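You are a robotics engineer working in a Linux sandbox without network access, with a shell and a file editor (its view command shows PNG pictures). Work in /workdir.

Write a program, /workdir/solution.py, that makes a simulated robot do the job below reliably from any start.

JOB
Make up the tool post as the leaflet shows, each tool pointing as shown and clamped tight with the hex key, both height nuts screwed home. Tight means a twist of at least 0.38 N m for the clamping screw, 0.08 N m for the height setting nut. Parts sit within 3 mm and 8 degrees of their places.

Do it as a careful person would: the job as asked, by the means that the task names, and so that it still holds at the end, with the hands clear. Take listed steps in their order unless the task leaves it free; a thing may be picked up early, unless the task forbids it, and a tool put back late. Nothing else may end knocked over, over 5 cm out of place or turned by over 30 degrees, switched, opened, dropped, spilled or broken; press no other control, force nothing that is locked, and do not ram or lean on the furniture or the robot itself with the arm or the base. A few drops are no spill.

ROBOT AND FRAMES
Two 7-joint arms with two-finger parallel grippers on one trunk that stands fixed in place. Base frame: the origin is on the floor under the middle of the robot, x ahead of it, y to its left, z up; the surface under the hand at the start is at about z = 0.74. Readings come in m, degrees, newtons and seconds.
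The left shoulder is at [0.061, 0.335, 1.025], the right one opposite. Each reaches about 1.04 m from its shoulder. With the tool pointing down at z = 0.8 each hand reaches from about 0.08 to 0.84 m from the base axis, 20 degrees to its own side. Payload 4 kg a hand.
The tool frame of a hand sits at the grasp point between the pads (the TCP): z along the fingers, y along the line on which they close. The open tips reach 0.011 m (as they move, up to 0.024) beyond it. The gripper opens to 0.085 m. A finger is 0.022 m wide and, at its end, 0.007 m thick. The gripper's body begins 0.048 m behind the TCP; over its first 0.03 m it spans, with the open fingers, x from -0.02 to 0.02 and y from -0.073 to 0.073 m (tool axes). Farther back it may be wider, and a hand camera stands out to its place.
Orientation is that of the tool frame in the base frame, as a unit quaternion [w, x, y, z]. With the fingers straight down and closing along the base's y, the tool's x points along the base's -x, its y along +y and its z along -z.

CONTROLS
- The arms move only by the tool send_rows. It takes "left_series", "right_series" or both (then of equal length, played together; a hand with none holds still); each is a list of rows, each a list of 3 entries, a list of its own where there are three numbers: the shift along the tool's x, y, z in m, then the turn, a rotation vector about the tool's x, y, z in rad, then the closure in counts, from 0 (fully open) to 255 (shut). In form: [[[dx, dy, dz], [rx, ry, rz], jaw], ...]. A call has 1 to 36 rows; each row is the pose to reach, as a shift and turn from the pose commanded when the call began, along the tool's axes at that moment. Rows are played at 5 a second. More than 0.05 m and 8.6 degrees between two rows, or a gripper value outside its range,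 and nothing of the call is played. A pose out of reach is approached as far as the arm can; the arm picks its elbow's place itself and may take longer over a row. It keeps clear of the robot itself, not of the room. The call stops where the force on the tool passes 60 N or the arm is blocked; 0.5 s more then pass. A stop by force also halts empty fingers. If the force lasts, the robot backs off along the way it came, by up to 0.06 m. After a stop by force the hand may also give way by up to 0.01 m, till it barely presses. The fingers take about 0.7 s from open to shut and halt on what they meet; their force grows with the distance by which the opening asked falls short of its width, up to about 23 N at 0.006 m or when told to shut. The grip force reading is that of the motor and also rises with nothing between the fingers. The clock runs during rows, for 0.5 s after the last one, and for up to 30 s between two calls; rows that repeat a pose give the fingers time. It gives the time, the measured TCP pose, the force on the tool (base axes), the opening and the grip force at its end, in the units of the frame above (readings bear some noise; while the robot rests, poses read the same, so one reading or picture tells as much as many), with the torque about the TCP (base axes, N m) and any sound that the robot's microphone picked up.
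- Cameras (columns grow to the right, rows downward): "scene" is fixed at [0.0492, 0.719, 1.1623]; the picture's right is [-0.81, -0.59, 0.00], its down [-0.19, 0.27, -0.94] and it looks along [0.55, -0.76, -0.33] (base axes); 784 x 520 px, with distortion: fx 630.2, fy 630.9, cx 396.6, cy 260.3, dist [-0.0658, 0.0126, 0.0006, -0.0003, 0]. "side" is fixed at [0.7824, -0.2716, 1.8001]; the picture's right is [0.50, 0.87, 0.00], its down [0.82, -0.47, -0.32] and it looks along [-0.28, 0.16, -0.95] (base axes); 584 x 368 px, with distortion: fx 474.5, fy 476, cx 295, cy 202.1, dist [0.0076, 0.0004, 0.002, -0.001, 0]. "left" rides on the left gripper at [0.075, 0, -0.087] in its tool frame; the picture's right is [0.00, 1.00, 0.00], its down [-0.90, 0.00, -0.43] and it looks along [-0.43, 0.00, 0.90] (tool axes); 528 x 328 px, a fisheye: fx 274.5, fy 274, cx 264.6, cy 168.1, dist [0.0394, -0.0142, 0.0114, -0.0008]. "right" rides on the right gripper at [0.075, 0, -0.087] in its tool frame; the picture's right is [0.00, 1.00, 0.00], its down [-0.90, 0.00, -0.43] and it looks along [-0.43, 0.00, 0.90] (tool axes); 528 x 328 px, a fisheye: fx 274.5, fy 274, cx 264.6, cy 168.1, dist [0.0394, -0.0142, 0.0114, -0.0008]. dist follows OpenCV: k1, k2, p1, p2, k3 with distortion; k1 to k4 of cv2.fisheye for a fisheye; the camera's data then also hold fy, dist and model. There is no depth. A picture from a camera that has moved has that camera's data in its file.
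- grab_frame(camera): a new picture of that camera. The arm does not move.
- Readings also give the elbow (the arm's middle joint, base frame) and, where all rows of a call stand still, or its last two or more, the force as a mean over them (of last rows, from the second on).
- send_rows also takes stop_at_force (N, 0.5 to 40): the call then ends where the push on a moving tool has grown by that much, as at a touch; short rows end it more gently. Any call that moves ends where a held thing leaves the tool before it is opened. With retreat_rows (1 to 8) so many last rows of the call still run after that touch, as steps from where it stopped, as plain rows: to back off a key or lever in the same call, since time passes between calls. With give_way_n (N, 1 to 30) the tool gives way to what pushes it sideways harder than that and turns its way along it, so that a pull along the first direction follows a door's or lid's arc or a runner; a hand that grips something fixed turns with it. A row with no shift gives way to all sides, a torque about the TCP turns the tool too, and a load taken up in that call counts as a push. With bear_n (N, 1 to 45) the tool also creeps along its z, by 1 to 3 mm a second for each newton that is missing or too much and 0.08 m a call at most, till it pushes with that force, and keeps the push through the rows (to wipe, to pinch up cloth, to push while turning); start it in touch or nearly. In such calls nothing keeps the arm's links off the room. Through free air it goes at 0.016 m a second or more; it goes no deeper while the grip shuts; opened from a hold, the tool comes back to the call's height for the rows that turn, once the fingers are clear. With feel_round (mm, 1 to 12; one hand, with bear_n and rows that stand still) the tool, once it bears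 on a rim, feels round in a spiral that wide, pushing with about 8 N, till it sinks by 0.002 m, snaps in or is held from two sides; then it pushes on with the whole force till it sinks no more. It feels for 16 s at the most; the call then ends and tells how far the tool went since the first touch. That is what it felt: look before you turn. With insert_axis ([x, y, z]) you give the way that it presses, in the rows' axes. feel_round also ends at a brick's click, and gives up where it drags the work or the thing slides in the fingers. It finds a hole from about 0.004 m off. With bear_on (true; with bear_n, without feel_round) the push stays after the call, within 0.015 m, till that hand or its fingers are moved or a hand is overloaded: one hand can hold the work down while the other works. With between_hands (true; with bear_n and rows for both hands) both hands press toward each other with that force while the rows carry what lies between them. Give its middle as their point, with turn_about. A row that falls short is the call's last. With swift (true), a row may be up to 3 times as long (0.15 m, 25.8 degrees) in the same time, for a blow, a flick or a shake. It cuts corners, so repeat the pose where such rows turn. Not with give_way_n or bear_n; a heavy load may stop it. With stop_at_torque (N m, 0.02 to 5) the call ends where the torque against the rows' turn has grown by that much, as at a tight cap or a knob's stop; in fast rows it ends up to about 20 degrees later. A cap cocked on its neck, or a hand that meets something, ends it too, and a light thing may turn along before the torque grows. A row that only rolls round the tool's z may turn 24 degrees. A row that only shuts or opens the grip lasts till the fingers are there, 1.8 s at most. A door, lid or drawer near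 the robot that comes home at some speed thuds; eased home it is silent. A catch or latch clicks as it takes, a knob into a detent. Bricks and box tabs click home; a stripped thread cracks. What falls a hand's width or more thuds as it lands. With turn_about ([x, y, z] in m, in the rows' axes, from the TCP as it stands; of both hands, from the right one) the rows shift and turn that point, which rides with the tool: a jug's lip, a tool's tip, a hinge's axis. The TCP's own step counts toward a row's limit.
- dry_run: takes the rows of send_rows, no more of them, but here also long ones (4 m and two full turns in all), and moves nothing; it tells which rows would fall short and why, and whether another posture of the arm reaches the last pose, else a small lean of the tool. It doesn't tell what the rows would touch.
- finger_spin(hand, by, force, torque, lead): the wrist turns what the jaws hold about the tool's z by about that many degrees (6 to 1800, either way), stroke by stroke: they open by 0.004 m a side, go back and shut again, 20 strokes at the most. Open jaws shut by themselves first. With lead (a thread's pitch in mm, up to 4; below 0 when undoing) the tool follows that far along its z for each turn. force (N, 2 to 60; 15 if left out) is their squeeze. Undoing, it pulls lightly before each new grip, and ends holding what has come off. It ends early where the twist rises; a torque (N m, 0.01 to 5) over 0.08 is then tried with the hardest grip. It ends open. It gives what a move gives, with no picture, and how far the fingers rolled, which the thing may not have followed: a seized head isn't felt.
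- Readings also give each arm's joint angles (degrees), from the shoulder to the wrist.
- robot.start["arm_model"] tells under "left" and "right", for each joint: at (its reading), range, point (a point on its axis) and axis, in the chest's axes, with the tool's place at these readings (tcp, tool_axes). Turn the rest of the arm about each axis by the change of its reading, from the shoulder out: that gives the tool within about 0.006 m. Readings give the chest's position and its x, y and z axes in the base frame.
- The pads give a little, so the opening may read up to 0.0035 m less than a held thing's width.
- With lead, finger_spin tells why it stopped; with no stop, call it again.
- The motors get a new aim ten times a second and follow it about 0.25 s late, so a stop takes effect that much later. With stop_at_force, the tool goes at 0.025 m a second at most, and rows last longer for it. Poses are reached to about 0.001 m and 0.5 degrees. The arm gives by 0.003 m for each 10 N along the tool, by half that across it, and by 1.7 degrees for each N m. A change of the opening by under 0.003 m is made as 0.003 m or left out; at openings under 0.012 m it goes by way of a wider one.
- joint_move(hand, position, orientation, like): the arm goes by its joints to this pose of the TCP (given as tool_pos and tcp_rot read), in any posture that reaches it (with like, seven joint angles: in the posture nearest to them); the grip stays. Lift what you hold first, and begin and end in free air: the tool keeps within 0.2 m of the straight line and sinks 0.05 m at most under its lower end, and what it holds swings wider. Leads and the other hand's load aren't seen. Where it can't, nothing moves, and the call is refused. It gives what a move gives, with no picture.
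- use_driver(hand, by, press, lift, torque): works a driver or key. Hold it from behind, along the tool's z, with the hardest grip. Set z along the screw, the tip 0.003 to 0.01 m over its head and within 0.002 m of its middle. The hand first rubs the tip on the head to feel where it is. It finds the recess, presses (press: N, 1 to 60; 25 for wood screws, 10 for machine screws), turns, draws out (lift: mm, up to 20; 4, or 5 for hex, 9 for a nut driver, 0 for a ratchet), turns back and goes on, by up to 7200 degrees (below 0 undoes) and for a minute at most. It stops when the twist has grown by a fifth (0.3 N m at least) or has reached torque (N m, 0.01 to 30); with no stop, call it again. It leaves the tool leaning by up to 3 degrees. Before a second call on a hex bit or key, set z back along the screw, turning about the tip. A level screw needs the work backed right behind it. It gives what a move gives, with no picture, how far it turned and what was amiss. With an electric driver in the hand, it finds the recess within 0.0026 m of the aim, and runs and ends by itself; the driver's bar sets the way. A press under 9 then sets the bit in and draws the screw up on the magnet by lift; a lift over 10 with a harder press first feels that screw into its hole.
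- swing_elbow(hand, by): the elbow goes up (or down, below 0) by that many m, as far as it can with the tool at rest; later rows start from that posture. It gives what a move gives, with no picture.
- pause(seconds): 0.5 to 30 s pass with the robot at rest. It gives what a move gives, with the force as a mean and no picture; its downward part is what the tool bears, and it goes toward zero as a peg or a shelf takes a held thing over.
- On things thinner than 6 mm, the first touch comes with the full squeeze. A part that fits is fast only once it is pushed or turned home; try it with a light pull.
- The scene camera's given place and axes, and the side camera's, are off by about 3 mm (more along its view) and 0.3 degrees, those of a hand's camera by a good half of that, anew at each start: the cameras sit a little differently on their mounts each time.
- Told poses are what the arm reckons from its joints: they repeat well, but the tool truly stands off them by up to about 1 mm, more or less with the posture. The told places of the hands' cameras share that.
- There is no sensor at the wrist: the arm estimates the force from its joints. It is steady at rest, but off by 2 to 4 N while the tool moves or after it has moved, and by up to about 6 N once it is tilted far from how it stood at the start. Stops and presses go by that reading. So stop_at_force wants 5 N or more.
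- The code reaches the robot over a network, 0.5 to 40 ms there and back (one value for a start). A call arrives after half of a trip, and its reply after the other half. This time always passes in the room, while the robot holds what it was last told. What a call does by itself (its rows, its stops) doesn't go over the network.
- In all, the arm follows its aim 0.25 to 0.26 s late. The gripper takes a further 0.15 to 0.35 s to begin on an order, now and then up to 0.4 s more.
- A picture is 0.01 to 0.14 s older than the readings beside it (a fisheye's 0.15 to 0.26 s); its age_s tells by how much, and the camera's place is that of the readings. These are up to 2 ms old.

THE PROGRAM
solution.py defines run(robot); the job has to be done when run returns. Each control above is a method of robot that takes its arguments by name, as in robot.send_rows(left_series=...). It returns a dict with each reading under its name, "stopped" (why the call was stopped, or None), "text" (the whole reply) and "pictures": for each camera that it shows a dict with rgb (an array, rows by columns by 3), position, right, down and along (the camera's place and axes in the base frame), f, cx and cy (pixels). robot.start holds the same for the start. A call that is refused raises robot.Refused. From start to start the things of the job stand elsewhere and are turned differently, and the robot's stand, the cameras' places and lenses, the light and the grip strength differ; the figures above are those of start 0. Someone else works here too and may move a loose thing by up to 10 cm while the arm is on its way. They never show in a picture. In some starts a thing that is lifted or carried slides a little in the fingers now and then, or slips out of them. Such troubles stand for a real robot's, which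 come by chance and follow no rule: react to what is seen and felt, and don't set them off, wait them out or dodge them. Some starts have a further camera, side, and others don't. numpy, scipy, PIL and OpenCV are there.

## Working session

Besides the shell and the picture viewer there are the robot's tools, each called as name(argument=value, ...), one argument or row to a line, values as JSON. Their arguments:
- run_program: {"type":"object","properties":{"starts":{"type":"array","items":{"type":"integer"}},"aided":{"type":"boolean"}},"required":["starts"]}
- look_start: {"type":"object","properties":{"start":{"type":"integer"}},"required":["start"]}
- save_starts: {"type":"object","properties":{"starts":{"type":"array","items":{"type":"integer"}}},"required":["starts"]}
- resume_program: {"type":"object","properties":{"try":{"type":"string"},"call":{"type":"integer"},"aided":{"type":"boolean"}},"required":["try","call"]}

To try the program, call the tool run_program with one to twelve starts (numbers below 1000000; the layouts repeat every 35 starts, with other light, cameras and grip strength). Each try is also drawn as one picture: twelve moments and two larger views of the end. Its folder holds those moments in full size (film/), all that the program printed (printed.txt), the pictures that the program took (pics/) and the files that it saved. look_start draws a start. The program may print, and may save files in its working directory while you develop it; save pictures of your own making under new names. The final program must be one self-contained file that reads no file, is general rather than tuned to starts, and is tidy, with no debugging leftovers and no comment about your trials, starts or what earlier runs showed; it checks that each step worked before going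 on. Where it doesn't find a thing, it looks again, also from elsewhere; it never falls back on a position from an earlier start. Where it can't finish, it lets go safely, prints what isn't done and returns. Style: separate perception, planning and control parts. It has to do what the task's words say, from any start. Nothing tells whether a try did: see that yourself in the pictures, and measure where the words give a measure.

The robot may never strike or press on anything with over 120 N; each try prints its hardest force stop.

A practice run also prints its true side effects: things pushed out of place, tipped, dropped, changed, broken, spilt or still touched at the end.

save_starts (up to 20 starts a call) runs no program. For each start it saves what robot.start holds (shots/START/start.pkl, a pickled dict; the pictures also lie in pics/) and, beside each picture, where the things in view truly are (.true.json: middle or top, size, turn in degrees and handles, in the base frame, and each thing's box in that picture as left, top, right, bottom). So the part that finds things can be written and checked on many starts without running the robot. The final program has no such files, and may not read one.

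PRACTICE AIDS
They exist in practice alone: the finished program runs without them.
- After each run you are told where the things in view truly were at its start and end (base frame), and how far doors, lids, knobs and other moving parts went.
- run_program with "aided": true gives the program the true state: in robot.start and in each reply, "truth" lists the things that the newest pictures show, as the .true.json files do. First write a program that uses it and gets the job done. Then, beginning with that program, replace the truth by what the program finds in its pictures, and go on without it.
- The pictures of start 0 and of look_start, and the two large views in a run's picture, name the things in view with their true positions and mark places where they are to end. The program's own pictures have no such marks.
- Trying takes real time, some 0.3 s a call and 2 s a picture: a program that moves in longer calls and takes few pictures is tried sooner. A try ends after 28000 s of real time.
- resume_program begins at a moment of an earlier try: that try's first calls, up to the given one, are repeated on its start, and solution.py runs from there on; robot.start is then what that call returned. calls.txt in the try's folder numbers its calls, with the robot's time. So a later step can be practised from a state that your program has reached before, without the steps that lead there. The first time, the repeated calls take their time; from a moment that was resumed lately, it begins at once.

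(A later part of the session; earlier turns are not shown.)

```bash
cd /workdir && cat src/90_job.py src/70_crew.py
```

```text
class Job(Mover):
    """The leaflet's steps in their order, each tried again when it goes wrong."""

    def steps(self):
        fit = {PLUNGERS: self.fit_plunger, SPINDLES: self.fit_spindle, HOLDERS: self.fit_holder, TOOLS: self.fit_tool,
               SCREWS: self.fit_screw, NUTS: self.fit_nut}
        fitting = [(f'fit {seat.name}', functools.partial(fit[seat.kind], seat)) for seat in SEATS]
        return [('find the things', self.survey), ('draw the block within reach', self.draw_in), *fitting[:-2],
                *[(f'tighten {seat.name}', functools.partial(self.tighten, seat)) for seat in SCREW_SEATS],
                ('put the key back', self.return_key), *fitting[-2:],
                *[(f'check {seat.name}', functools.partial(self.fit_spindle, seat)) for seat in SPINDLE_SEATS],
                ('put the block back', self.push_back)]

    def attempt(self, name, action, tries=10):
        """Tells whether the action got done."""
        trouble = None
        for failures in range(tries):
            note('STEP', name, failures, job=self)
            try:
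                if trouble:
                    self.recover(trouble, failures)
                action()
                return True
            except Trouble as error:
                print(f'{name}: {error}')
                trouble = error
        return False

    def recover(self, trouble, failures):
        if isinstance(trouble, Missing):
            self.presume_seated(trouble.part)
            self.look_for(trouble.part, failures > 1)
        elif failures % 2 == 0 and self.world.home is not None:
            self.empty_hands()
            if failures % 4 == 0:
                self.search_all()

    def empty_hands(self):
        """Put down what is held; where that fails, it may not sit in the fingers as it is thought to."""
        try:
            for arm in self.arms:
                if arm.held and arm.held.kind is KEYS:
                    self.return_key()
                elif arm.held:
                    self.lay_aside(arm.held)
        except Trouble:
            for arm in self.arms:
                if arm.held:
                    self.set_down(arm)
            raise

    def let_be(self):
        """Put down whatever is held, see that the block is in its place, and take both hands away."""
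        if any(arm.held for arm in self.arms):
            self.attempt('put down what is held', self.empty_hands, 2)
        if self.world.home is not None and not any(arm.held for arm in self.arms):
            self.attempt('leave the block in its place', self.push_back, 1)
        for arm in self.arms:
            self.attempt(f'take the {arm.side} hand away', functools.partial(self.park, arm), 2)

    def carry_out(self, first=0):
        steps = self.steps()[first:]
        while steps and self.attempt(*steps[0]):
            steps.pop(0)
        self.let_be()
        print('Not done: ' + ', '.join(name for name, _ in steps) if steps else 'The tool post is made up.')


def run(robot):
    Job(robot).carry_out()


class Scout:
    """Both arms and what they know: moving about freely, and looking for things."""

    def __init__(self, robot):
        readings = dict(robot.start)
        self.robot, self.arms = robot, [Arm(robot, side, readings) for side in ('left', 'right')]
        self.world, self.searches = World(BENCH), 0

    def other(self, arm):
        return self.arms[arm is self.arms[0]]

    def arm_near(self, point):
        return self.arms[bool(point[1] < 0)]

    def terrain(self, but=()):
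        return Terrain(self.world.obstacles([*but, *(arm.held for arm in self.arms)]), BENCH, self.world.front)

    def park(self, arm):
        """Take a hand aside, and turn its arm over if the shoulder is bent the awkward way."""
        if np.abs(arm.T - arm.stand).max() > 0.02:
            arm.travel(arm.stand, self.terrain())
        joints = arm.reading('joint angles')
        if joints[1] < -3 or abs(joints[0]) > 120:
            arm.untangle()

    def go(self, arm, goal, width=None):
        """Bring one hand to a pose, with the other out of its way."""
        self.park(self.other(arm))
        arm.travel(goal, self.terrain(), width)

    def view_from(self, arm, choices):
        """A picture from the easiest of some poses, given with their costs; None if none is within reach."""
        width = None if arm.held else 0.08
        terrain, load = self.terrain(), load_of(arm, width)
        costs = arm.reach.strain([T for T, _ in choices]) + [cost for _, cost in choices]
        for k in np.argsort(costs)[:np.isfinite(costs).sum()]:
            T = choices[k][0]
            if terrain.gap(apply(T, load), 12) > 0.015 and plan_route(arm, T, terrain, width):
                self.go(arm, T, width)
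                return arm.look()
        return None

    def close_views(self, arm, target, count, distance=0.17, facing=None, part=None):
        """Pictures of one spot from places well apart; with `facing`, from that side; with a part, where it shows best."""
        poses = [(camera_pose(target, azimuth, dip, distance + more), abs(dip - 68) / 60 + 25 * more)
                 for azimuth in range(0, 360, 20) for dip in (45, 55, 65, 75, 90, 105, 120) for more in (0, 0.025, 0.06)]
        if facing is not None:
            poses = [(T, cost + 6 * max(0.0, 0.6 + (T @ CAMERA)[:3, 2] @ facing)) for T, cost in poses]
        if part:
            hidden = self.terrain([part]).screened(apply(part.T, thin(part.shape.skin, 0.008)),
                                                   np.array([(T @ CAMERA)[:3, 3] for T, _ in poses]))
            poses = [(T, cost + 5 * share) for (T, cost), share in zip(poses, hidden)]
        views = []
        for _ in range(count):
            turns = abs(arm.reach.posture([T for T, _ in poses])[2] - arm.roll) / 400
            repeats = [sum(3 * max(0, 1 - np.linalg.norm((T @ CAMERA)[:3, 3] - view.eye) / 0.09) for view in views)
                       for T, _ in poses]
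            view = self.view_from(arm, [(T, cost + turn + repeat) for (T, cost), turn, repeat in zip(poses, turns, repeats)])
            views += [view] if view else []
        return views

    def overhead_views(self, arm, spots, height):
        views = [self.view_from(arm, [(camera_pose([x, y, BENCH], azimuth, dip, height), abs(dip - 90) / 30 + (azimuth != 180))
                                      for azimuth in (180, 90, 270, 0) for dip in (60, 75, 90, 100, 110, 120)])
                 for x, y in spots]
        return [view for view in views if view]

    def sweep(self, arm, middle, height=0.28):
        """Pictures from above of the arm's half of the bench."""
        ys = [middle[1] + arm.sign * (0.065 + 0.13 * k) for k in range(4)]
        return self.overhead_views(arm, [(middle[0] - 0.15 + 0.03 * (-1) ** k, y) for k, y in enumerate(ys[::-1])]
                                   + [(middle[0] + 0.05 - 0.03 * (-1) ** k, y) for k, y in enumerate(ys)], height)

    def survey(self):
        """Find the block, the cameras' true seats, the fixtures and the loose parts."""
        world = self.world = World(BENCH)
        for arm in self.arms:
            self.park(arm)
        views = self.survey_block(self.glimpse_block())
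        world.home = world.block.T
        world.find_fixtures(views)
        world.find_leaflet(views)
        world.parts = world.find_parts(world.lacking(), views, *world.bounds())
        for key in (part for part in world.parts if part.kind is KEYS):
            world.note_key_home(key)
        note('survey', {k.name: n for k, n in world.lacking().items() if n}, len(world.fixtures), world.block.T[:3, 3] / MM)

    def glimpse_block(self):
        """Roughly where the block stands, from the first pictures or else from new ones."""
        middle = spot_block([View(picture) for picture in self.robot.start['pictures'].values()], BENCH)
        if middle is None:
            middle = spot_block([view for arm in self.arms for view in self.overhead_views(
                arm, [(x, arm.sign * 0.1) for x in (0.5, 0.62)], 0.42)], BENCH)
        if middle is None:
            raise Trouble('the block is not to be seen')
        return middle + 0.012 * X

    def survey_block(self, middle):
        """Look over the bench and round the block; finds the block and the cameras' seats, and gives the views of the bench."""
        world = self.world
        world.block, world.leaflet = Body(BLOCK, pose(middle)), Body(LEAFLET, pose(middle + 0.1 * X))
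        views, rounds = [], []
        for arm in self.arms:
            arm.mount = np.eye(4)
            views += self.sweep(arm, middle)
            rounds.append([self.view_from(arm, [
                (camera_pose(middle + 0.06 * Z, azimuth + aside, dip, 0.2), abs(aside) / 100 + abs(dip - 70) / 100)
                for dip in (65, 75, 85, 95, 105) for aside in (0, -20, 20)]) for azimuth in (70, 140, 220, 290)])
        if not world.find_block(views, middle):
            raise Trouble('the block is not to be seen')
        for arm, round_ in zip(self.arms, rounds):
            own = [view for view in views if view.arm is arm]
            arm.mount = calibrate(world.block, [view for view in round_ if view] + best_views(own, world.block, 2))
            for view in own:
                view.T = view.told @ arm.mount
        return views

    def loose(self):
        return [part for part in self.world.parts if not part.seat and all(arm.held is not part for arm in self.arms)]

    def look_over(self, views, low, high):
        """Between two corners, look for the parts that are lacking, and for those that the views do not show in their places."""
        world, doubtful = self.world, []
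        for body in world.fixtures:
            if between(body.middle, low, high):
                world.follow_fixture(body, views)
        for part in (part for part in self.loose() if between(part.middle, low, high)):
            others = world.bodies([part])
            if agreement(part, best_views(views, part, 4, others), others)[0] < 0.8 * part.kind.seen:
                note('gone', part.kind.name, part.middle / MM)
                doubtful.append(part)
        world.parts = [part for part in world.parts if part not in doubtful]
        found = world.find_parts(world.lacking(), views, low, high)
        world.parts += found
        for part in doubtful:
            if world.lacking()[part.kind] and all(overlap(part, other) < 0.002 for other in found):
                world.parts.append(part)
        note('found', [(p.kind.name, p.middle / MM, round(p.match, 2)) for p in found], {k.name: n for k, n in world.lacking().items() if n})

    def search_near(self, point, radius):
        arm = self.arm_near(point)
        spots = [(point + radius / 2 * level(a))[:2] for a in (45, 135, 225, 315)]
        views = self.overhead_views(arm, spots, 0.16 + radius / 2)
        views += self.close_views(arm, np.r_[point[:2], BENCH], 2, 0.16 + radius / 2)
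        self.look_over(views, point - radius, point + radius)

    def search_block(self):
        """Look for lacking parts on top of the block, from other places each time."""
        self.searches += 1
        world, middle = self.world, self.world.block.T[:3, 3]
        spots = [(middle + 0.075 * level(137 * self.searches + 72 * k) - 0.015 * X)[:2] for k in range(5)]
        found = world.find_parts_on_block(world.lacking(), self.overhead_views(self.arm_near(middle), spots, 0.27))
        world.parts += found
        note('found on block', [(p.kind.name, p.middle / MM, round(p.match, 2)) for p in found])

    def search_all(self):
        """Look over the whole bench again, each time from other places."""
        self.searches += 1
        middle = self.world.home[:3, 3] + 0.04 * level(137 * self.searches)
        self.look_over([view for arm in self.arms for view in self.sweep(arm, middle, 0.23)], *self.world.bounds())

    def look_for(self, part, everywhere):
        """Look for a missing part about its last place. A fitted one that is nowhere else is to be checked again."""
        world = self.world
        known = [p for p in world.parts if p is not part]
        world.parts = list(known)

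        def finds():
            return [p for p in self.loose() if p.kind is part.kind and p not in known]

        def in_seat(found, seat):
            place = world.block.T @ seat.T
            return np.linalg.norm(found.middle - apply(place, found.shape.middle)) < 0.004 and angle(found.T[:3, 2], Z) < 8

        try:
            self.search_near(part.middle, 0.13)
            if not finds() and (everywhere or not part.seat) and np.linalg.norm((part.middle - world.block.middle)[:2]) < 0.16:
                self.search_block()
                world.parts = [p for p in world.parts if not (part.seat and p in finds() and in_seat(p, part.seat))]
            if everywhere and all(found.match < 0.55 for found in finds()):
                doubtful = finds()
                world.parts = [p for p in world.parts if p not in doubtful]
                self.search_all()
                world.parts += doubtful * (not finds())
            for found in finds():
                if np.linalg.norm(found.middle - part.middle) < 0.008:
                    found.failures = part.failures
                if part.seat:
                    self.inspect(self.arm_near(found.middle), found)
        finally:
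            if part.seat and not any(found.views for found in finds()):
                world.parts = [p for p in world.parts if p not in finds()] + [part]

    def inspect(self, arm, part):
        """Fit a part to close views; a tool whose insert does not show in them is looked at from both sides too."""
        views, others = self.close_views(arm, part.middle, 2, part=part), self.world.bodies([part])
        before = part.middle    # dev
        locate(part, views, others, BENCH)
        if part.kind is TOOLS and part.match > TOOLS.seen and insert_shows(part, views, others) < 0.7:
            across = unit(np.cross(part.T[:3, 0], Z))
            views += [view for sign in BOTH for view in self.close_views(arm, part.middle, 1, facing=sign * across)]
            settle_tool(part, views, others)
            refine(part, views, others, BENCH)
        note('inspect', part.kind.name, (part.middle - before) / MM, part.match, view=views[0], bodies=[part])
        if part.match < part.kind.seen:
            raise Missing(part)
        part.views = views

    def sight(self, view):
        """Take the block's place afresh from a picture by the hand that is to work on it."""
        before = self.world.block.T    # dev
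        found = self.world.track_block(view)
        note('block', (self.world.block.T - before)[:3, 3] / MM, self.world.block.match, view=view, bodies=[self.world.block, *self.world.parts])
        if not found:
            self.find_block_again(self.world.block.T[:3, 3])
            raise Trouble('the block was not where it had been')

    def find_block_again(self, point):
        arm = self.arm_near(point)
        views = self.overhead_views(arm, [(point + [x, y, 0])[:2] for x in (-0.09, 0) for y in (-0.06, 0.06)], 0.3)
        point = spot_block(views, BENCH)
        if point is None or not self.world.find_block(views, point):
            raise Trouble('the block is not to be seen')
```

```bash
cd /workdir && cat src/72_handling.py src/35_world.py
```

```text
class Porter(Scout):
    """Fetching parts: picking, putting down, and handing over."""

    def gauge(self, arm, *views):
        """Measure how the part sits in the fingers, and notice if it has slid.

        A hand's own camera sees a long part edge on, and cannot tell that; the other hand's can.
        """
        part, views = arm.held, views or [arm.look()]
        across = views[0].arm is not arm
        others = self.world.bodies([part]) + [Body(hand_shape(round(arm.width / MM)), arm.T)] * across
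        held = (part, arm.T, arm.grasp, arm.first_grip, views, others)
        best = gauge_grip(*held, (1.2, 0.7, 1.0), 1.5) if across else gauge_grip(*held)
        if best.match < 0.65 and (across or part.kind not in (TOOLS, KEYS)):
            slid = gauge_slide(*held)
            note('slid?', best.match, slid.match)
            if slid.match > best.match + 0.12:
                best, arm.first_grip = slid, inverse(arm.T) @ slid.T
        change = inverse(arm.T) @ best.T @ inverse(arm.grip)    # dev
        note('gauge', (apply(change, apply(arm.grip, part.shape.middle)) - apply(arm.grip, part.shape.middle)) / MM, np.degrees(rotvec(change[:3, :3])), best.match, view=views[0], bodies=[best, *others[-1:]])
        part.T, part.match, arm.grip = best.T, best.match, inverse(arm.T) @ best.T

    def pick(self, arm, part, grasp):
        """Take a last look from just above, and take the part; in a shallow grasp the fingers go on until they touch."""
        terrain, planned = self.terrain([part]), part.T
        goal = planned @ grasp.T
        slack = min((0.016, 0.011, SLACK), key=lambda s: min(terrain.crowding(goal, grasp.width, grasp.width + s), 9 - s))
        up, deeper = -downhill(goal), 0.002 * grasp.shallow
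        part.failures[grasp] += 1
        self.go(arm, shifted(goal, 0.035 * up), grasp.width + slack)
        view, others = arm.look(), self.world.bodies([part])
        views, part.views = [view, *part.views], []
        refine(part, views, others, BENCH)
        refit(part, [view], (0.6, 0.6, 0.1), (0.1, 0.1, 1), others, (4, 2.5, 1.5), slack=0.05)
        part.T = min(labellings(part.kind, part.T), key=lambda T: np.abs(T - planned).sum())
        note('hover', (part.T @ grasp.T - goal)[:3, 3] / MM, part.match, view=view, bodies=[part])
        if part.match < 0.85 * part.kind.seen:
            raise Missing(part)
        left = arm.push(shifted(part.T @ grasp.T, -deeper * up), 7 if deeper else 12, step=0.02)
        if left > 0.0025 + deeper or not arm.take(part, grasp):
            note('missed', (arm.T - part.T @ grasp.T)[:3, 3] / MM, arm.width / MM, arm.force)
            arm.set_jaw(jaw_for(grasp.width + slack))
            arm.move(0.04 * up)
            raise Trouble(f'the fingers did not get hold of the {part.kind.name}')
        note('took', arm.width / MM, grasp.width / MM, arm.reading('grasp_force'), left / MM - deeper / MM)
        out = terrain.way_out(apply(part.T, part.shape.skin), arm.T[:3, 3]) * (part.kind in (TOOLS, KEYS))
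        if out.any():
            arm.move(0.002 * Z + out, step=0.005, stop_at_force=15)
        arm.play([shifted(arm.T, z * MM * Z) for z in (2, 5, 9, 13, 17, 22, 28, 38, 50, 50, 50)])
        self.gauge(arm)
        part.failures[grasp] -= 1

    def put_down(self, arm, T):
        self.go(arm, arm.carrying(shifted(T, 0.025 * Z)))
        self.gauge(arm)
        arm.glide(arm.carrying(shifted(T, 0.006 * Z)), step=0.01)
        arm.push(arm.carrying(shifted(T, -0.5 * MM * Z)), 6, step=0.002)
        arm.held.T = T
        arm.release()
        arm.play([shifted(arm.T, z * MM * Z) for z in (4, 10, 20, 40)])

    def set_down(self, arm):
        """Lower what is held on a free spot by touch alone and let go; it then has to be looked for."""
        part = arm.held
        T = plan_set_down(arm, self.terrain(), self.free_spots(part))
        if T is None:
            raise Trouble(f'there is no room to put the {part.kind.name} down')
        self.go(arm, shifted(T, 0.028 * Z))
        arm.push(shifted(arm.T, -0.045 * Z), 6)
        arm.release(0.014)
        arm.play([shifted(arm.T, z * MM * Z) for z in (4, 10, 20, 40)])
        raise Missing(part)

    def hand_over(self, taker, grasp, T):
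        giver = self.other(taker)
        part = giver.held
        self.go(giver, giver.carrying(T))
        goal = part.T @ grasp.T
        aside = unit(np.cross(np.cross(goal[:3, 2], giver.T[:3, 2]), goal[:3, 2]))
        taker.travel(shifted(goal @ pose(-0.07 * Z), 0.05 * aside), self.terrain(), grasp.width + 0.03)
        views = [taker.look()]
        taker.glide(goal @ pose(-0.055 * Z), step=0.02, rest=2)
        self.gauge(giver, *views, taker.look())
        taker.set_jaw(jaw_for(grasp.width + 0.014))
        taker.glide(part.T @ grasp.T @ pose(-0.045 * Z), step=0.02)
        if part.match < part.kind.seen or taker.push(part.T @ grasp.T, 12, step=0.02) > 0.002 or not taker.take(part, grasp):
            taker.set_jaw(jaw_for(grasp.width + 0.014))
            taker.glide(taker.T @ pose(-0.07 * Z), step=0.02)
            raise Trouble(f'the {part.kind.name} could not be handed over')
        note('took', taker.width / MM, grasp.width / MM, taker.force, giver.force)
        giver.release(0.014)
        giver.glide(giver.T @ pose(-0.07 * Z), step=0.02)
        self.gauge(taker)

    def free_spots(self, part, keep_clear=()):
        world = self.world
        terrain = Terrain([*world.obstacles([part]), *keep_clear], BENCH, world.front)
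        middle = world.home[:3, 3]
        return terrain.free_spots([world.front, middle[1] - 0.48], middle + [0.1, 0.48, 0], FOOTPRINTS[part.kind], 10)

    def rests_for(self, part, keep_clear=()):
        """Where a part may be put down for a while: the key on its rest, either way up, the others on free spots."""
        if part.kind is KEYS:
            return [self.world.key_home @ turned(np.eye(4), rot(Z, turn), 0.016 * X) for turn in (0, 180)]
        return [shifted(resting(part.shape, rot(Z, yaw) @ rotation, 0), spot)
                for spot in self.free_spots(part, keep_clear) for rotation in RESTS[part.kind] for yaw in range(0, 360, 30)]

    def spare(self, kind, point):
        """The part of a kind that is in a hand, or else the loose one nearest to a point."""
        for search in (lambda: None, self.search_all, self.search_block):
            search()
            parts = [part for part in self.world.parts if part.kind is kind and not part.seat]
            if parts:
                return min(parts, key=lambda part: np.linalg.norm(part.middle - point) + (part in self.loose()))
        raise Trouble(f'no {kind.name} is to be seen')

    def bring(self, part, goal):
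        """Get a part into a grasp that can take it to its goal; gives that last step.

        A part with no such way is taken as best can be and laid in the open, or else pushed there.
        """
        for _ in range(10):
            holder = next((arm for arm in self.arms if arm.held is part), None)
            if holder and holder.grasp not in GRASPS[part.kind]:
                self.set_down(holder)
            cost, steps = Planner(self.arms, self.terrain([part]), part, goal, self.rests_for(part)).solve()
            note('plan', part.kind.name, cost, steps=steps)
            step = steps[0] if steps else None
            if holder and not step:
                self.set_down(holder)
            elif step and step.action == 'place':
                return step
            elif step and step.action == 'pass':
                self.hand_over(step.arm, step.grasp, step.T)
            elif step and step.action == 'put':
                self.put_down(step.arm, step.T)
            elif not part.views:
                self.inspect(step.arm if step else self.arm_near(part.middle), part)
            else:
                self.take_up(part, step)
        raise Trouble(f'the {part.kind.name} did not get into the right grasp')

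    def take_up(self, part, step):
        """Pick a part up as planned; after two failures in a makeshift grasp, and after one more push it elsewhere."""
        failures = sum(part.failures.values())
        if failures >= 2 or not step:
            step = plan_makeshift(self.arms, part, self.terrain([part])) if failures < 3 else None
            note('makeshift', step and (step.arm.side, step.grasp.point / MM, (step.T @ step.grasp.T)[:3, 2], step.grasp.cost))
        if not step:
            self.push_free(part)
        part.T = step.T
        self.pick(step.arm, part, step.grasp)

    def push_free(self, part):
        """Push a part that the fingers cannot get at into the open; it then has to be looked for again."""
        part.failures.clear()
        push = plan_push(self.arms, part, self.terrain([part]), self.terrain())
        if push and not socketed(part.T, self.world.fixtures):
            arm, start, shift, drag = push
            self.go(arm, shifted(start, 0.035 * Z), 0.0)
            arrived = arm.push(start, 8, step=0.01) < 0.004
            if arrived and drag:
                arm.play([shifted(arm.T, t * shift) for t in np.linspace(-0.4, 1, 20).clip(0)], bear_n=4)
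            elif arrived:
                arm.push(shifted(arm.T, shift), 10)
                arm.move(-0.003 * unit(shift))
            note('pushed', drag, shift / MM, (arm.T - start)[:3, 3] / MM)
            arm.move(0.04 * Z)
        raise Missing(part)

    def lay_aside(self, part, keep_clear=()):
        step = self.bring(part, Goal(self.rests_for(part, keep_clear), resting_leads(part.kind)))
        self.put_down(step.arm, step.T)

    def upright(self, arm, tips, width, yaws=range(0, 360, 15), but=()):
        """The easiest pose that has the fingers straight down with their tips at a point."""
        poses = [pose(tips + tip_reach(width / MM) * MM * Z, rot(Z, yaw) @ DOWN) for yaw in yaws]
        terrain = self.terrain(but)
        costs = arm.reach.strain(poses) + abs(arm.reach.posture(poses)[2] - arm.roll) / 400
        return poses[np.argmin(costs + [min(terrain.crowding(T, width), 9) for T in poses])]

    def feel_height(self, arm, top, force=8):
        """Press the shut fingers on a spot; tells by how much it stands higher than it should."""
        goal = self.upright(arm, top + 0.014 * Z, 0)
        self.go(arm, goal, 0.0)
        arm.push(shifted(goal, -0.019 * Z), force, step=0.003)
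        error = arm.T[2, 3] - goal[2, 3] + 0.014
        note('height', error / MM, arm.force)
        arm.glide(goal, step=0.01)
        return error


class World:
    """What is known of the bench and the things on it."""

    def __init__(self, bench):
        self.bench, self.front = bench, None
        self.block, self.leaflet, self.fixtures, self.parts = None, None, [], []
        self.home = None        # where the block stood at first
        self.key_home = None    # where the key belongs

    def lacking(self):
        return {kind: kind.count - sum(part.kind is kind for part in self.parts) for kind in KINDS}

    def bounds(self):
        """The corners of the part of the bench that belongs to the job."""
        return self.home[:3, 3] - [0.3, 0.55, 0], self.home[:3, 3] + [0.26, 0.55, 0]

    def move_block(self, T):
        for part in self.parts:
            if part.seat:
                part.T = T @ inverse(self.block.T) @ part.T
        self.block.T = T

    def track_block(self, view):
        """Follow small moves of the block; tells whether the picture shows it."""
        block = Body(BLOCK, self.block.T)
        refit(block, [view], (2, 2, 0.01), (0.01, 0.01, 1), self.parts, (6, 4, 2.5, 1.5), slack=0.2)
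        self.block.match = block.match
        if block.match > 0.45:
            self.move_block(block.T)
        return block.match > 0.45

    @property
    def rest(self):
        return next((body for body in self.fixtures if body.shape is REST), None)

    def note_key_home(self, key):
        """Take the key's pose as its place, unless it has left its rest since it was first seen."""
        if self.key_home is None or self.rest is None or np.linalg.norm(key.middle - self.rest.middle) < 0.028:
            self.key_home = key.T

    def bodies(self, but=()):
        return [b for b in (self.block, *self.fixtures, *self.parts) if b and b not in but]

    def obstacles(self, but=()):
        return self.bodies(but) + ([self.leaflet, Body(LEAFLET_STAND, self.leaflet.T)] if self.leaflet else [])

    def blind_areas(self):
        """The leaflet and the floor before the bench, where no part is to be looked for."""
        areas = [np.array([(self.front + 0.003 - x, y, self.bench) for x, y in ((0, -1), (0, 1), (0.4, 1), (0.4, -1))])]
        if self.leaflet:
            edges = (-0.002 * LEAFLET_UP, 0.3 * LEAFLET_UP, 0.2 * X)
            areas += [apply(self.leaflet.T, [a - 0.222 * Y, a + 0.222 * Y, b + 0.222 * Y, b - 0.222 * Y])
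                      for a, b in itertools.combinations(edges, 2)]
        return areas

    def around(self, offset, half):
        """Cells of the bench about a spot given from the block."""
        cells = self.block.T[:3, 3] + offset + grid_points((-half, half), (-half, half), 0.003, 0).reshape(-1, 3)
        cells[:, 2] = self.bench
        return cells

    def find_block(self, views, near):
        relief = Relief(views, self.bench, near - 0.16, near + 0.16)
        cells = near + grid_points((-0.04, 0.04), (-0.04, 0.04), 0.002, 0).reshape(-1, 3)
        block = find_fixture(relief, views, BLOCK, cells, range(-30, 31))
        if block:
            self.move_block(shifted(block.T, (self.block.T - block.T)[2, 3] * Z))
        return block is not None

    def find_fixtures(self, views):
        middle = self.block.T[:3, 3]
        relief = Relief(views, self.bench, middle - [0.33, 0.45, 0], middle + [0.2, 0.45, 0], 15)
        self.front = relief.front_edge(middle[0] - 0.2)
        boards = [find_fixture(relief, views, BOARDS[side], self.around([-0.05, side * 0.245, 0], 0.07), range(-25, 26),
                               [self.block]) for side in BOTH]
        self.fixtures = [board for board in boards if board]
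        cells = relief.cells([BOARD_TOP], WOOD, -1)
        cells = cells[(cells[:, 0] > self.front) & outside(cells, self.bodies(), 0.02)]
        rest = find_fixture(relief, views, REST, cells, range(180), self.bodies()) if len(cells) else None
        self.fixtures += [rest] if rest else []

    def find_leaflet(self, views):
        middle = self.block.T[:3, 3]
        relief = Relief(views, self.bench, middle - [0, 0.33, 0], middle + [0.35, 0.33, 0])
        self.leaflet = find_fixture(relief, views, LEAFLET, self.around([0.17, 0, 0], 0.1), range(-25, 26), self.bodies())

    def follow_fixture(self, body, views):
        """Take a fixture's place afresh from the views, also if it has been moved."""
        others, middle, yaw = self.bodies([body]), body.T[:3, 3], round(heading(body.T[:3, 0]))
        refit(body, best_views(views, body, 5), (1.5, 1.5, 0.01), (0.01, 0.01, 1), others, (7, 4, 2.5, 1.5))
        if body.match < 0.55:
            cells = middle + grid_points((-0.1, 0.1), (-0.1, 0.1), 0.003, 0).reshape(-1, 3)
            found = find_fixture(Relief(views, self.bench, middle - 0.25, middle + 0.25, 15), views, body.shape, cells,
                                 range(yaw - 25, yaw + 26), others)
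            note('fixture', body.match, found and (found.match, (found.T - body.T)[:3, 3] / MM))
            if found and found.match > body.match + 0.1:
                body.T = found.T

    def find_parts(self, wanted, views, low, high, but=()):
        return find_parts(wanted, views, self.bodies(but), self.bench, np.maximum(low[:2], [self.front, -1]), high,
                          self.blind_areas())

    def find_parts_on_block(self, wanted, views):
        middle, half = self.block.T[:3, 3], np.array([0.1, 0.14, 0])
        return find_parts(wanted, views, self.bodies(), self.bench + (BLOCK_TOP - BOARD_TOP + 0.4) * MM, middle - half,
                          middle + half, tops=(BLOCK, HOLDER, TOOL))


def calibrate(block, views):
    """Fit the block and the camera's seat on the hand to views of the block from several sides."""
    block_moves, seat = Freedom(block.T, (5, 5, 0.7), (0.1, 0.1, 3)), Freedom(None, (1.5, 1.5, 2.5), 0.3)
    adjust([Link(block, view, [block_moves], [seat, Freedom(None, 0.3, 0.03)]) for view in views], (7, 5, 3, 2, 1.5))
    return seat.local
```

```bash
cd /workdir && cat src/80_fitting.py
```

```text
# ======================================================================================================
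# The job
# ======================================================================================================

class Seat:
    """The place of a part in the block's frame, as the leaflet shows it; a turn by `period` degrees leaves it the same."""

    def __init__(self, kind, side, position, yaw=0, period=360):
        self.kind, self.side = kind, side
        self.poses = [pose(np.array(position) * MM, rot(Z, yaw + more)) for more in range(0, 360, period)]
        self.T = self.poses[0]
        row = '' if kind is not SCREWS else 'far ' if position[0] > 0 else 'near '
        self.name = f'the {row}{"left" if side > 0 else "right"} {kind.name}'


# Of two screws, that one comes first whose turning drags the tool against the back of its slot.
SEATS = [*[Seat(PLUNGERS, side, (0, side * 41, 46), -90 * side) for side in BOTH],
         *[Seat(SPINDLES, side, (0, side * 21, 48), 30, 60) for side in BOTH],
         *[Seat(HOLDERS, side, (0, side * 60, 30.3), 90 * side) for side in BOTH],
         *[Seat(TOOLS, side, (side * 8, side * 67.3, 39), 90 - 90 * side) for side in BOTH],
         *[Seat(SCREWS, side, (x, side * 68.5, 52), 0, 30) for side in BOTH for x in (-26 * side, 26 * side)],
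         *[Seat(NUTS, side, (0, side * 56, 76.5), 0, 30) for side in BOTH]]
SPINDLE_SEATS, SCREW_SEATS = ([seat for seat in SEATS if seat.kind is kind] for kind in (SPINDLES, SCREWS))

HOLDER_TOP = 30.3 + HOLDER_HEIGHT
SCREW_SINK, NUT_SINK, THREAD = 0.0075, 0.0073, 1.25    # how far each runs down its thread; the pitch in millimetres


class Fitter(Porter):
    """Putting each kind of part in its seat."""

    def place(self, seat):
        return self.world.block.T @ seat.T

    def fetch(self, seat, via, leads=None, height=0.0):
        """Get hold of a part for a seat; gives the arm, and the pose in the block's frame that the part is to take."""
        part = self.spare(seat.kind, self.place(seat)[:3, 3] + seat.side * 0.2 * Y)
        block = self.world.block.T
        places = [shifted(block @ T, height * Z) for T in seat.poses]
        step = self.bring(part, Goal(places, leads or fitting_leads(seat.kind), block[:3, :3] @ via))
        return step.arm, shifted(inverse(block) @ step.T, -height * Z)

    def line_up(self, arm, T):
        """Bring the held part to a pose in the block's frame, and take a last look at both."""
        self.go(arm, arm.carrying(self.world.block.T @ T))
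        view = arm.look()
        self.sight(view)
        self.gauge(arm, view)

    def insert(self, arm, T, out, mouth, depth, spiral, play=0.0015):
        """Slide the held part towards the pose T, against the direction `out` (both in the block's frame).

        It meets its hole at the distance `mouth` from there, and has to get to the distance `depth`.
        """
        self.line_up(arm, shifted(T, (mouth + 0.009) * out))
        place, out = self.world.block.T @ T, self.world.block.T[:3, :3] @ out
        start = arm.carrying(shifted(place, (mouth + 0.003) * out))
        arm.glide(start, step=0.005, rest=2)

        def short():
            return (arm.held.T - place)[:3, 3] @ out - depth

        arm.move(-short() * out, step=0.003, stop_at_force=7)
        note('insert', (inverse(self.world.block.T) @ arm.held.T)[:3, 3] / MM, short() / MM)
        for _ in range(2):
            if short() > play:
                arm.play([arm.T] * 10, bear_n=8, feel_round=spiral, insert_axis=(-out @ arm.T[:3, :3]).tolist())
                note('felt', (inverse(self.world.block.T) @ arm.held.T)[:3, 3] / MM, short() / MM)
            if short() > play:
                arm.push(shifted(arm.T, -short() * out), 10)
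        if short() > play:
            arm.move((mouth + 0.009 - depth - short()) * out, step=0.004)
            raise Trouble(f'the {arm.held.kind.name} did not go in')

    def let_go(self, arm, seat, T, slack=SLACK):
        part = arm.held
        arm.release(slack)
        part.seat, part.T = seat, self.world.block.T @ T
        return part

    def examine(self, arm, part, shift_mm, facing=None, shape=None, spot=None):
        """Look at a fitted part, or at that `shape` of it; gives the view, and its shift from the seat in the block's frame."""
        views = self.close_views(arm, part.middle if spot is None else apply(part.T, spot), 1, 0.16, facing)
        if not views:
            raise Trouble(f'the {part.kind.name} cannot be looked at')
        self.sight(views[0])
        body = Body(shape or part.shape, part.T)
        refit(body, views, shift_mm, 1, self.world.bodies([part]), (6, 4, 2.5, 1.5), slack=0.1)
        part.T, part.match = body.T, body.match
        error = (inverse(self.world.block.T) @ part.T - part.seat.T)[:3, 3]
        note('examine', error / MM, part.match, view=views[0], bodies=[body, *self.world.bodies([part])])
        return views[0], error

    def fitted(self, seat):
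        return next((part for part in self.world.parts if part.seat is seat), None)

    def presume_seated(self, part):
        """A part that has left the fingers at its seat may have dropped into it."""
        seat = next((seat for seat in SEATS if seat.kind is part.kind and not self.fitted(seat)), None)
        if seat and not part.seat and np.linalg.norm((part.T - self.place(seat))[:2, 3]) < 0.015:
            part.seat, part.T = seat, self.place(seat)

    def fit_plunger(self, seat):
        out = seat.side * Y
        if not self.fitted(seat):
            arm, T = self.fetch(seat, 0.017 * out)
            self.insert(arm, T, out, 0.02, 0.012, 3, play=0.002)
            arm.push(shifted(arm.T, -0.005 * self.world.block.T[:3, :3] @ out), 6, step=0.002)
            note('deeper', (inverse(self.world.block.T) @ arm.held.T)[:3, 3] / MM, arm.force)
            self.let_go(arm, seat, T)
            arm.move(self.world.block.T[:3, :3] @ out * 0.022)
        self.press_flush(self.fitted(seat))

    def press_flush(self, plunger):
        """Push a plunger home with the side of the shut fingers, and see that it fills its hole."""
        block, side = self.world.block.T, plunger.seat.side
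        out, face = side * block[:3, 1], apply(block, np.array([0, side * 50.9, 48]) * MM)
        arm = self.arm_near(face)
        goal = self.upright(arm, face + 0.032 * out, 0, [heading(out), heading(-out)])
        self.go(arm, goal, 0.0)
        proud = arm.push(shifted(goal, -0.023 * out), 8) - 0.002
        note('flush', proud / MM, arm.force)
        arm.glide(goal, step=0.01)
        plunger.T = self.place(plunger.seat)
        view, _ = self.examine(arm, plunger, 0.3, out)
        warmth = view.sample(view.tint, view.project(apply(plunger.T, PLUNGER_FACE))[None])[0, :, 1].mean()
        note('warmth', warmth)
        if warmth < 0.25:
            raise Missing(plunger)
        if proud > 0.0015:
            raise Trouble('the plunger stands proud')

    def fit_spindle(self, seat):
        arm = self.arm_near(self.place(seat)[:3, 3])
        if not self.fitted(seat):
            arm, T = self.fetch(seat, 0.035 * Z)
            self.insert(arm, T, Z, 0.0276, arm.grasp.lead[2, 3], 3, play=0.002)
            self.let_go(arm, seat, T)
            arm.move(0.03 * Z)
        spindle = self.fitted(seat)
        view, _ = self.examine(arm, spindle, 1, Z)
        if spindle.match < 0.42:
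            raise Missing(spindle)
        if self.fitted(SEATS[-1]) and FORCE: self.square_up(spindle)    # dev
        if abs(find_turn(view, self.place(seat))) > 3.5:
            self.square_up(spindle)

    def square_up(self, spindle):
        """Feel for the flats of a spindle's head, and turn them as the leaflet shows."""
        place = self.place(spindle.seat)
        arm = self.arm_near(place[:3, 3])
        square = self.upright(arm, apply(place, 0.037 * Z), 0.021, [heading(place[:3, 0]) + a for a in range(0, 360, 60)], [spindle])
        self.go(arm, shifted(square, 0.02 * Z), 0.021)
        arm.push(square, 10)
        for turn in (0, 16, -16, 30, 8, -8, 23, -23):
            arm.glide(turned(square, rot(Z, turn), square[:3, 3]))
            arm.set_jaw(SHUT)
            on_flats = 0.012 < arm.width < 0.0146
            note('square', turn, arm.width / MM)
            if on_flats:
                arm.glide(square, turn=4, rest=2)
            arm.set_jaw(jaw_for(0.021))
            if on_flats:
                break
        arm.move(0.02 * Z)
        if not on_flats:
            raise Trouble('the spindle could not be turned square')

    def fit_holder(self, seat):
        if not self.fitted(seat):
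            arm, T = self.fetch(seat, 0.047 * Z)
            self.insert(arm, T, Z, 0.0457, 0.006, 3, play=0.003)
            self.let_go(arm, seat, T, 0.01)
            arm.move(0.02 * Z)
        stud = apply(self.place(seat), np.array([STUD_X, 0, 55]) * MM)
        height = self.feel_height(self.arm_near(stud), stud, 12)
        if height < -0.003:
            raise Missing(self.fitted(seat))
        if height > 0.002:
            raise Trouble('the holder has not slid home')

    def fit_tool(self, seat):
        if not self.fitted(seat):
            self.slot_tool(seat)
        tool = self.fitted(seat)
        arm = self.arm_near(self.place(seat)[:3, 3])
        beyond = -0.5 * MM
        for play in (0.0022, 0.0025, 0.0028):
            self.nudge_tool(arm, tool, beyond)
            view, error = self.examine(arm, tool, (2.5, 1.5, 0.3), Z, TOOL_ENDS, INSERT[0])
            note('insert shows', insert_shows(tool, [view], ()))
            if tool.match < 0.3 or insert_shows(tool, [view], ()) < 0:
                raise Missing(tool)
            if np.linalg.norm(error) < play:
                return
            beyond += np.clip(-error[0] - 1.5 * MM, 0, 2 * MM)
        raise Trouble('the tool does not lie in its place')

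    def bed_tool(self, arm, T):
        """Press the held tool on its holder's top, which lays it level in the fingers and tells how high it hangs."""
        along = arm.grasp.point[0] * X
        bed = pose(np.array([-30, np.sign(T[1, 3]) * 71, HOLDER_TOP]) * MM, T[:3, :3]) @ pose(-along)
        self.go(arm, self.world.block.T @ shifted(bed, 0.035 * Z) @ arm.grasp.T)
        view = arm.look()
        self.sight(view)
        self.gauge(arm, view)
        bed = self.world.block.T @ bed
        slid = apply(arm.grasp.T @ arm.grip, arm.grasp.point)[0] - along[0]
        arm.glide(shifted(bed @ arm.grasp.T, 0.012 * Z), step=0.008)
        left = arm.push(shifted(bed @ arm.grasp.T, -0.004 * Z), 8, step=0.003)
        note('bed', left / MM - 4, slid / MM, arm.force)
        rise = arm.T[2, 3] - (bed @ arm.grasp.T)[2, 3]
        arm.grip = arm.first_grip = inverse(arm.grasp.T) @ pose([slid, 0, -rise])
        arm.move(0.004 * Z, step=0.002)
        if not 0.002 < left < 0.009:
            arm.move(0.03 * Z)
            self.lay_aside(arm.held)
            raise Trouble('the tool has slid in the fingers')
        return slid

    def slot_tool(self, seat):
        """Swing a tool sideways into its slot, held towards the end that faces the robot; that end goes in first."""
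        end = -seat.side
        leads = {grasp: lead for grasp, lead in fitting_leads(TOOLS).items() if grasp.point[0] * end > 0}
        arm, T = self.fetch(seat, np.array([32, seat.side * 8, 63]) * MM, leads)
        slid = self.bed_tool(arm, T)
        lead = shifted(arm.grasp.lead, slid * X)
        pivot = (0.042 * end - 0.008 - lead[0, 3]) * X

        def aside(out, yaw, rise=0.0):
            swung = shifted(lead @ turned(np.eye(4), rot(Z, -end * yaw), pivot), np.array([0, out, rise]) * MM)
            return arm.carrying(self.world.block.T @ T @ swung)

        width, clear = arm.width, aside(21, 8, 32)
        arm.glide(clear, step=0.008, turn=3)
        for rise in (0, 0.9, -0.9):
            arm.glide(aside(19, 8, rise), step=0.008, rest=2)
            left = arm.push(aside(9, 8, rise), 9)
            if left < 0.002:
                left = arm.push(aside(-0.3, -0.7, rise), 9)
            note('slot', rise, left / MM, (inverse(self.world.block.T) @ arm.held.T)[:3, 3] / MM, arm.width / MM, arm.force)
            if arm.distance(aside(-0.3, -0.7, rise)) < 0.002 and arm.width < width + 0.0006:
                self.let_go(arm, seat, T @ pose(lead[0, 3] * X))
                arm.move(0.035 * Z)
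                return
            arm.glide(aside(19, 8, rise), step=0.005)
        arm.glide(clear, step=0.008)
        raise Trouble('the tool did not go into its slot')

    def nudge_tool(self, arm, tool, beyond):
        """Push a tool along its slot, away from the robot, to its place or a little beyond.

        Its square end is pushed with the shut fingers, steering it against the back of the slot; its point is caught in
        a gap between them.
        """
        block, seat = self.world.block.T, tool.seat
        end, y, gap, steer = (-45.8, 67.8, 0.0, -3) if seat.side > 0 else (-56.8, -67.5, 0.005, 0)
        behind, way = max(0.0, (seat.T - inverse(block) @ tool.T)[0, 3]), block[:3, :3] @ level(steer)
        edge = block @ pose(np.array([end, y, 44]) * MM + beyond * X, rot(Z, steer) @ rot(Y, -10) @ DOWN)
        edge = edge @ pose(np.array([11, 0, -tip_reach(0)]) * MM)
        goal, back = min([edge, edge @ pose(rotation=rot(Z, 180))], key=arm.reach.strain), -(behind + 0.011) * way
        self.go(arm, shifted(goal, back + 0.02 * Z), gap)
        if arm.push(shifted(goal, back), 10, step=0.01) < 0.003:
            arm.push(goal, 10)
            tool.T = shifted(self.place(seat), (arm.T - goal)[:3, 3] @ block[:3, 0] * block[:3, 0])
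        note('nudged', (arm.T - goal)[:3, 3] / MM, arm.force, arm.width / MM)
        arm.play([shifted(arm.T, -0.008 * way + z * Z) for z in (0, 0.01, 0.025)])

    def fit_screw(self, seat):
        height = None
        if not self.fitted(seat):
            arm, T = self.fetch(seat, 0.017 * Z, height=SCREW_SINK + MM)
            self.insert(arm, T, Z, 0.0157, SCREW_SINK - MM, 2.5, play=0.003)
            self.let_go(arm, seat, T)
            height = SCREW_SINK
        self.run_down(self.fitted(seat), height, 0.0045, lead=1.0)

    def fit_nut(self, seat):
        height = None
        if not self.fitted(seat):
            arm, T = self.fetch(seat, 0.013 * Z, height=NUT_SINK)
            self.start_nut(arm, T)
            self.let_go(arm, seat, T)
            height = NUT_SINK - MM
        self.run_down(self.fitted(seat), height, 0.007, lead=THREAD, torque=0.17)

    def start_nut(self, arm, T):
        """Set the held nut on its stud and turn it until the thread holds against a light pull."""
        self.line_up(arm, shifted(T, 0.02 * Z))
        place = self.world.block.T @ T
        for _ in range(3):
            goal = arm.carrying(shifted(place, (NUT_SINK + 0.005) * Z))
            arm.glide(goal, step=0.005)
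            arm.play([turned(goal, rot(Z, turn), place[:3, 3]) for turn in np.linspace(0, arm.roll + 150, 36)[1:]])
            arm.move(-0.007 * Z, step=0.002, stop_at_force=6)
            start = arm.T
            arm.play([shifted(turned(start, rot(Z, -8 * k), place[:3, 3]), 1.3 * MM * max(0.0, 1 - k / 18) * level(50 * k))
                      for k in range(1, 37)], bear_n=5)
            seated, before = arm.T, arm.force
            arm.move(0.004 * Z, step=0.001, stop_at_force=7)
            rise = arm.T[2, 3] - seated[2, 3]
            note('nut', (inverse(self.world.block.T) @ seated @ arm.grip)[:3, 3] / MM, rise / MM, before, arm.force)
            if rise < 0.003:
                return
            arm.move(0.012 * Z)
            self.gauge(arm)
        raise Trouble('the nut did not catch its thread')

    def stand_up(self, arm, width):
        """A loose screw leans in its hole; two grips a quarter turn apart set it upright."""
        arm.set_jaw(SHUT)
        arm.set_jaw(jaw_for(width))
        arm.glide(turned(arm.T, rot(arm.T[:3, 2], -math.copysign(90, arm.roll)), arm.T[:3, 3]), rest=1)

    def run_down(self, part, height, depth, **options):
        """Spin a screw or a nut down with the finger tips, `depth` below its top, until it bears.

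        `height` is how far it has to go, if that is known.
        """
        length = part.shape.corners[:, 2].max()
        for _ in range(4):
            top, stopped = apply(self.place(part.seat), length * Z), None
            arm = self.arm_near(top)
            if height is not None:
                loose = part.kind is SCREWS and height > 0.006
                width = GRASPS[part.kind][0].width + SLACK * (1 + loose)
                grip = self.upright(arm, top + (height - depth) * Z, width, but=[part])
                there = [a for a in self.arms if angle(a.T[:3, 2], -Z) < 5 and a.distance(grip) < 0.004]
                if there:
                    arm = there[0]
                else:
                    self.go(arm, shifted(grip, 0.02 * Z), width)
                    self.sight(arm.look())
                    top, before = apply(self.place(part.seat), length * Z), top
                    arm.push(shifted(grip, top - before), 8)
                if loose:
                    self.stand_up(arm, width)
                stopped = next(filter(None, (arm.twirl(1500, **options) for _ in range(4))), None)
                arm.move(0.02 * Z)
            height = self.feel_height(arm, top)
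            if height < -0.003:
                raise Missing(part)
            if stopped and (height < 0.0015 if 'nothing' not in stopped else height < 0.0008 and part.kind is SCREWS):
                return
        raise Trouble(f'the {part.kind.name} did not run down its thread')
```

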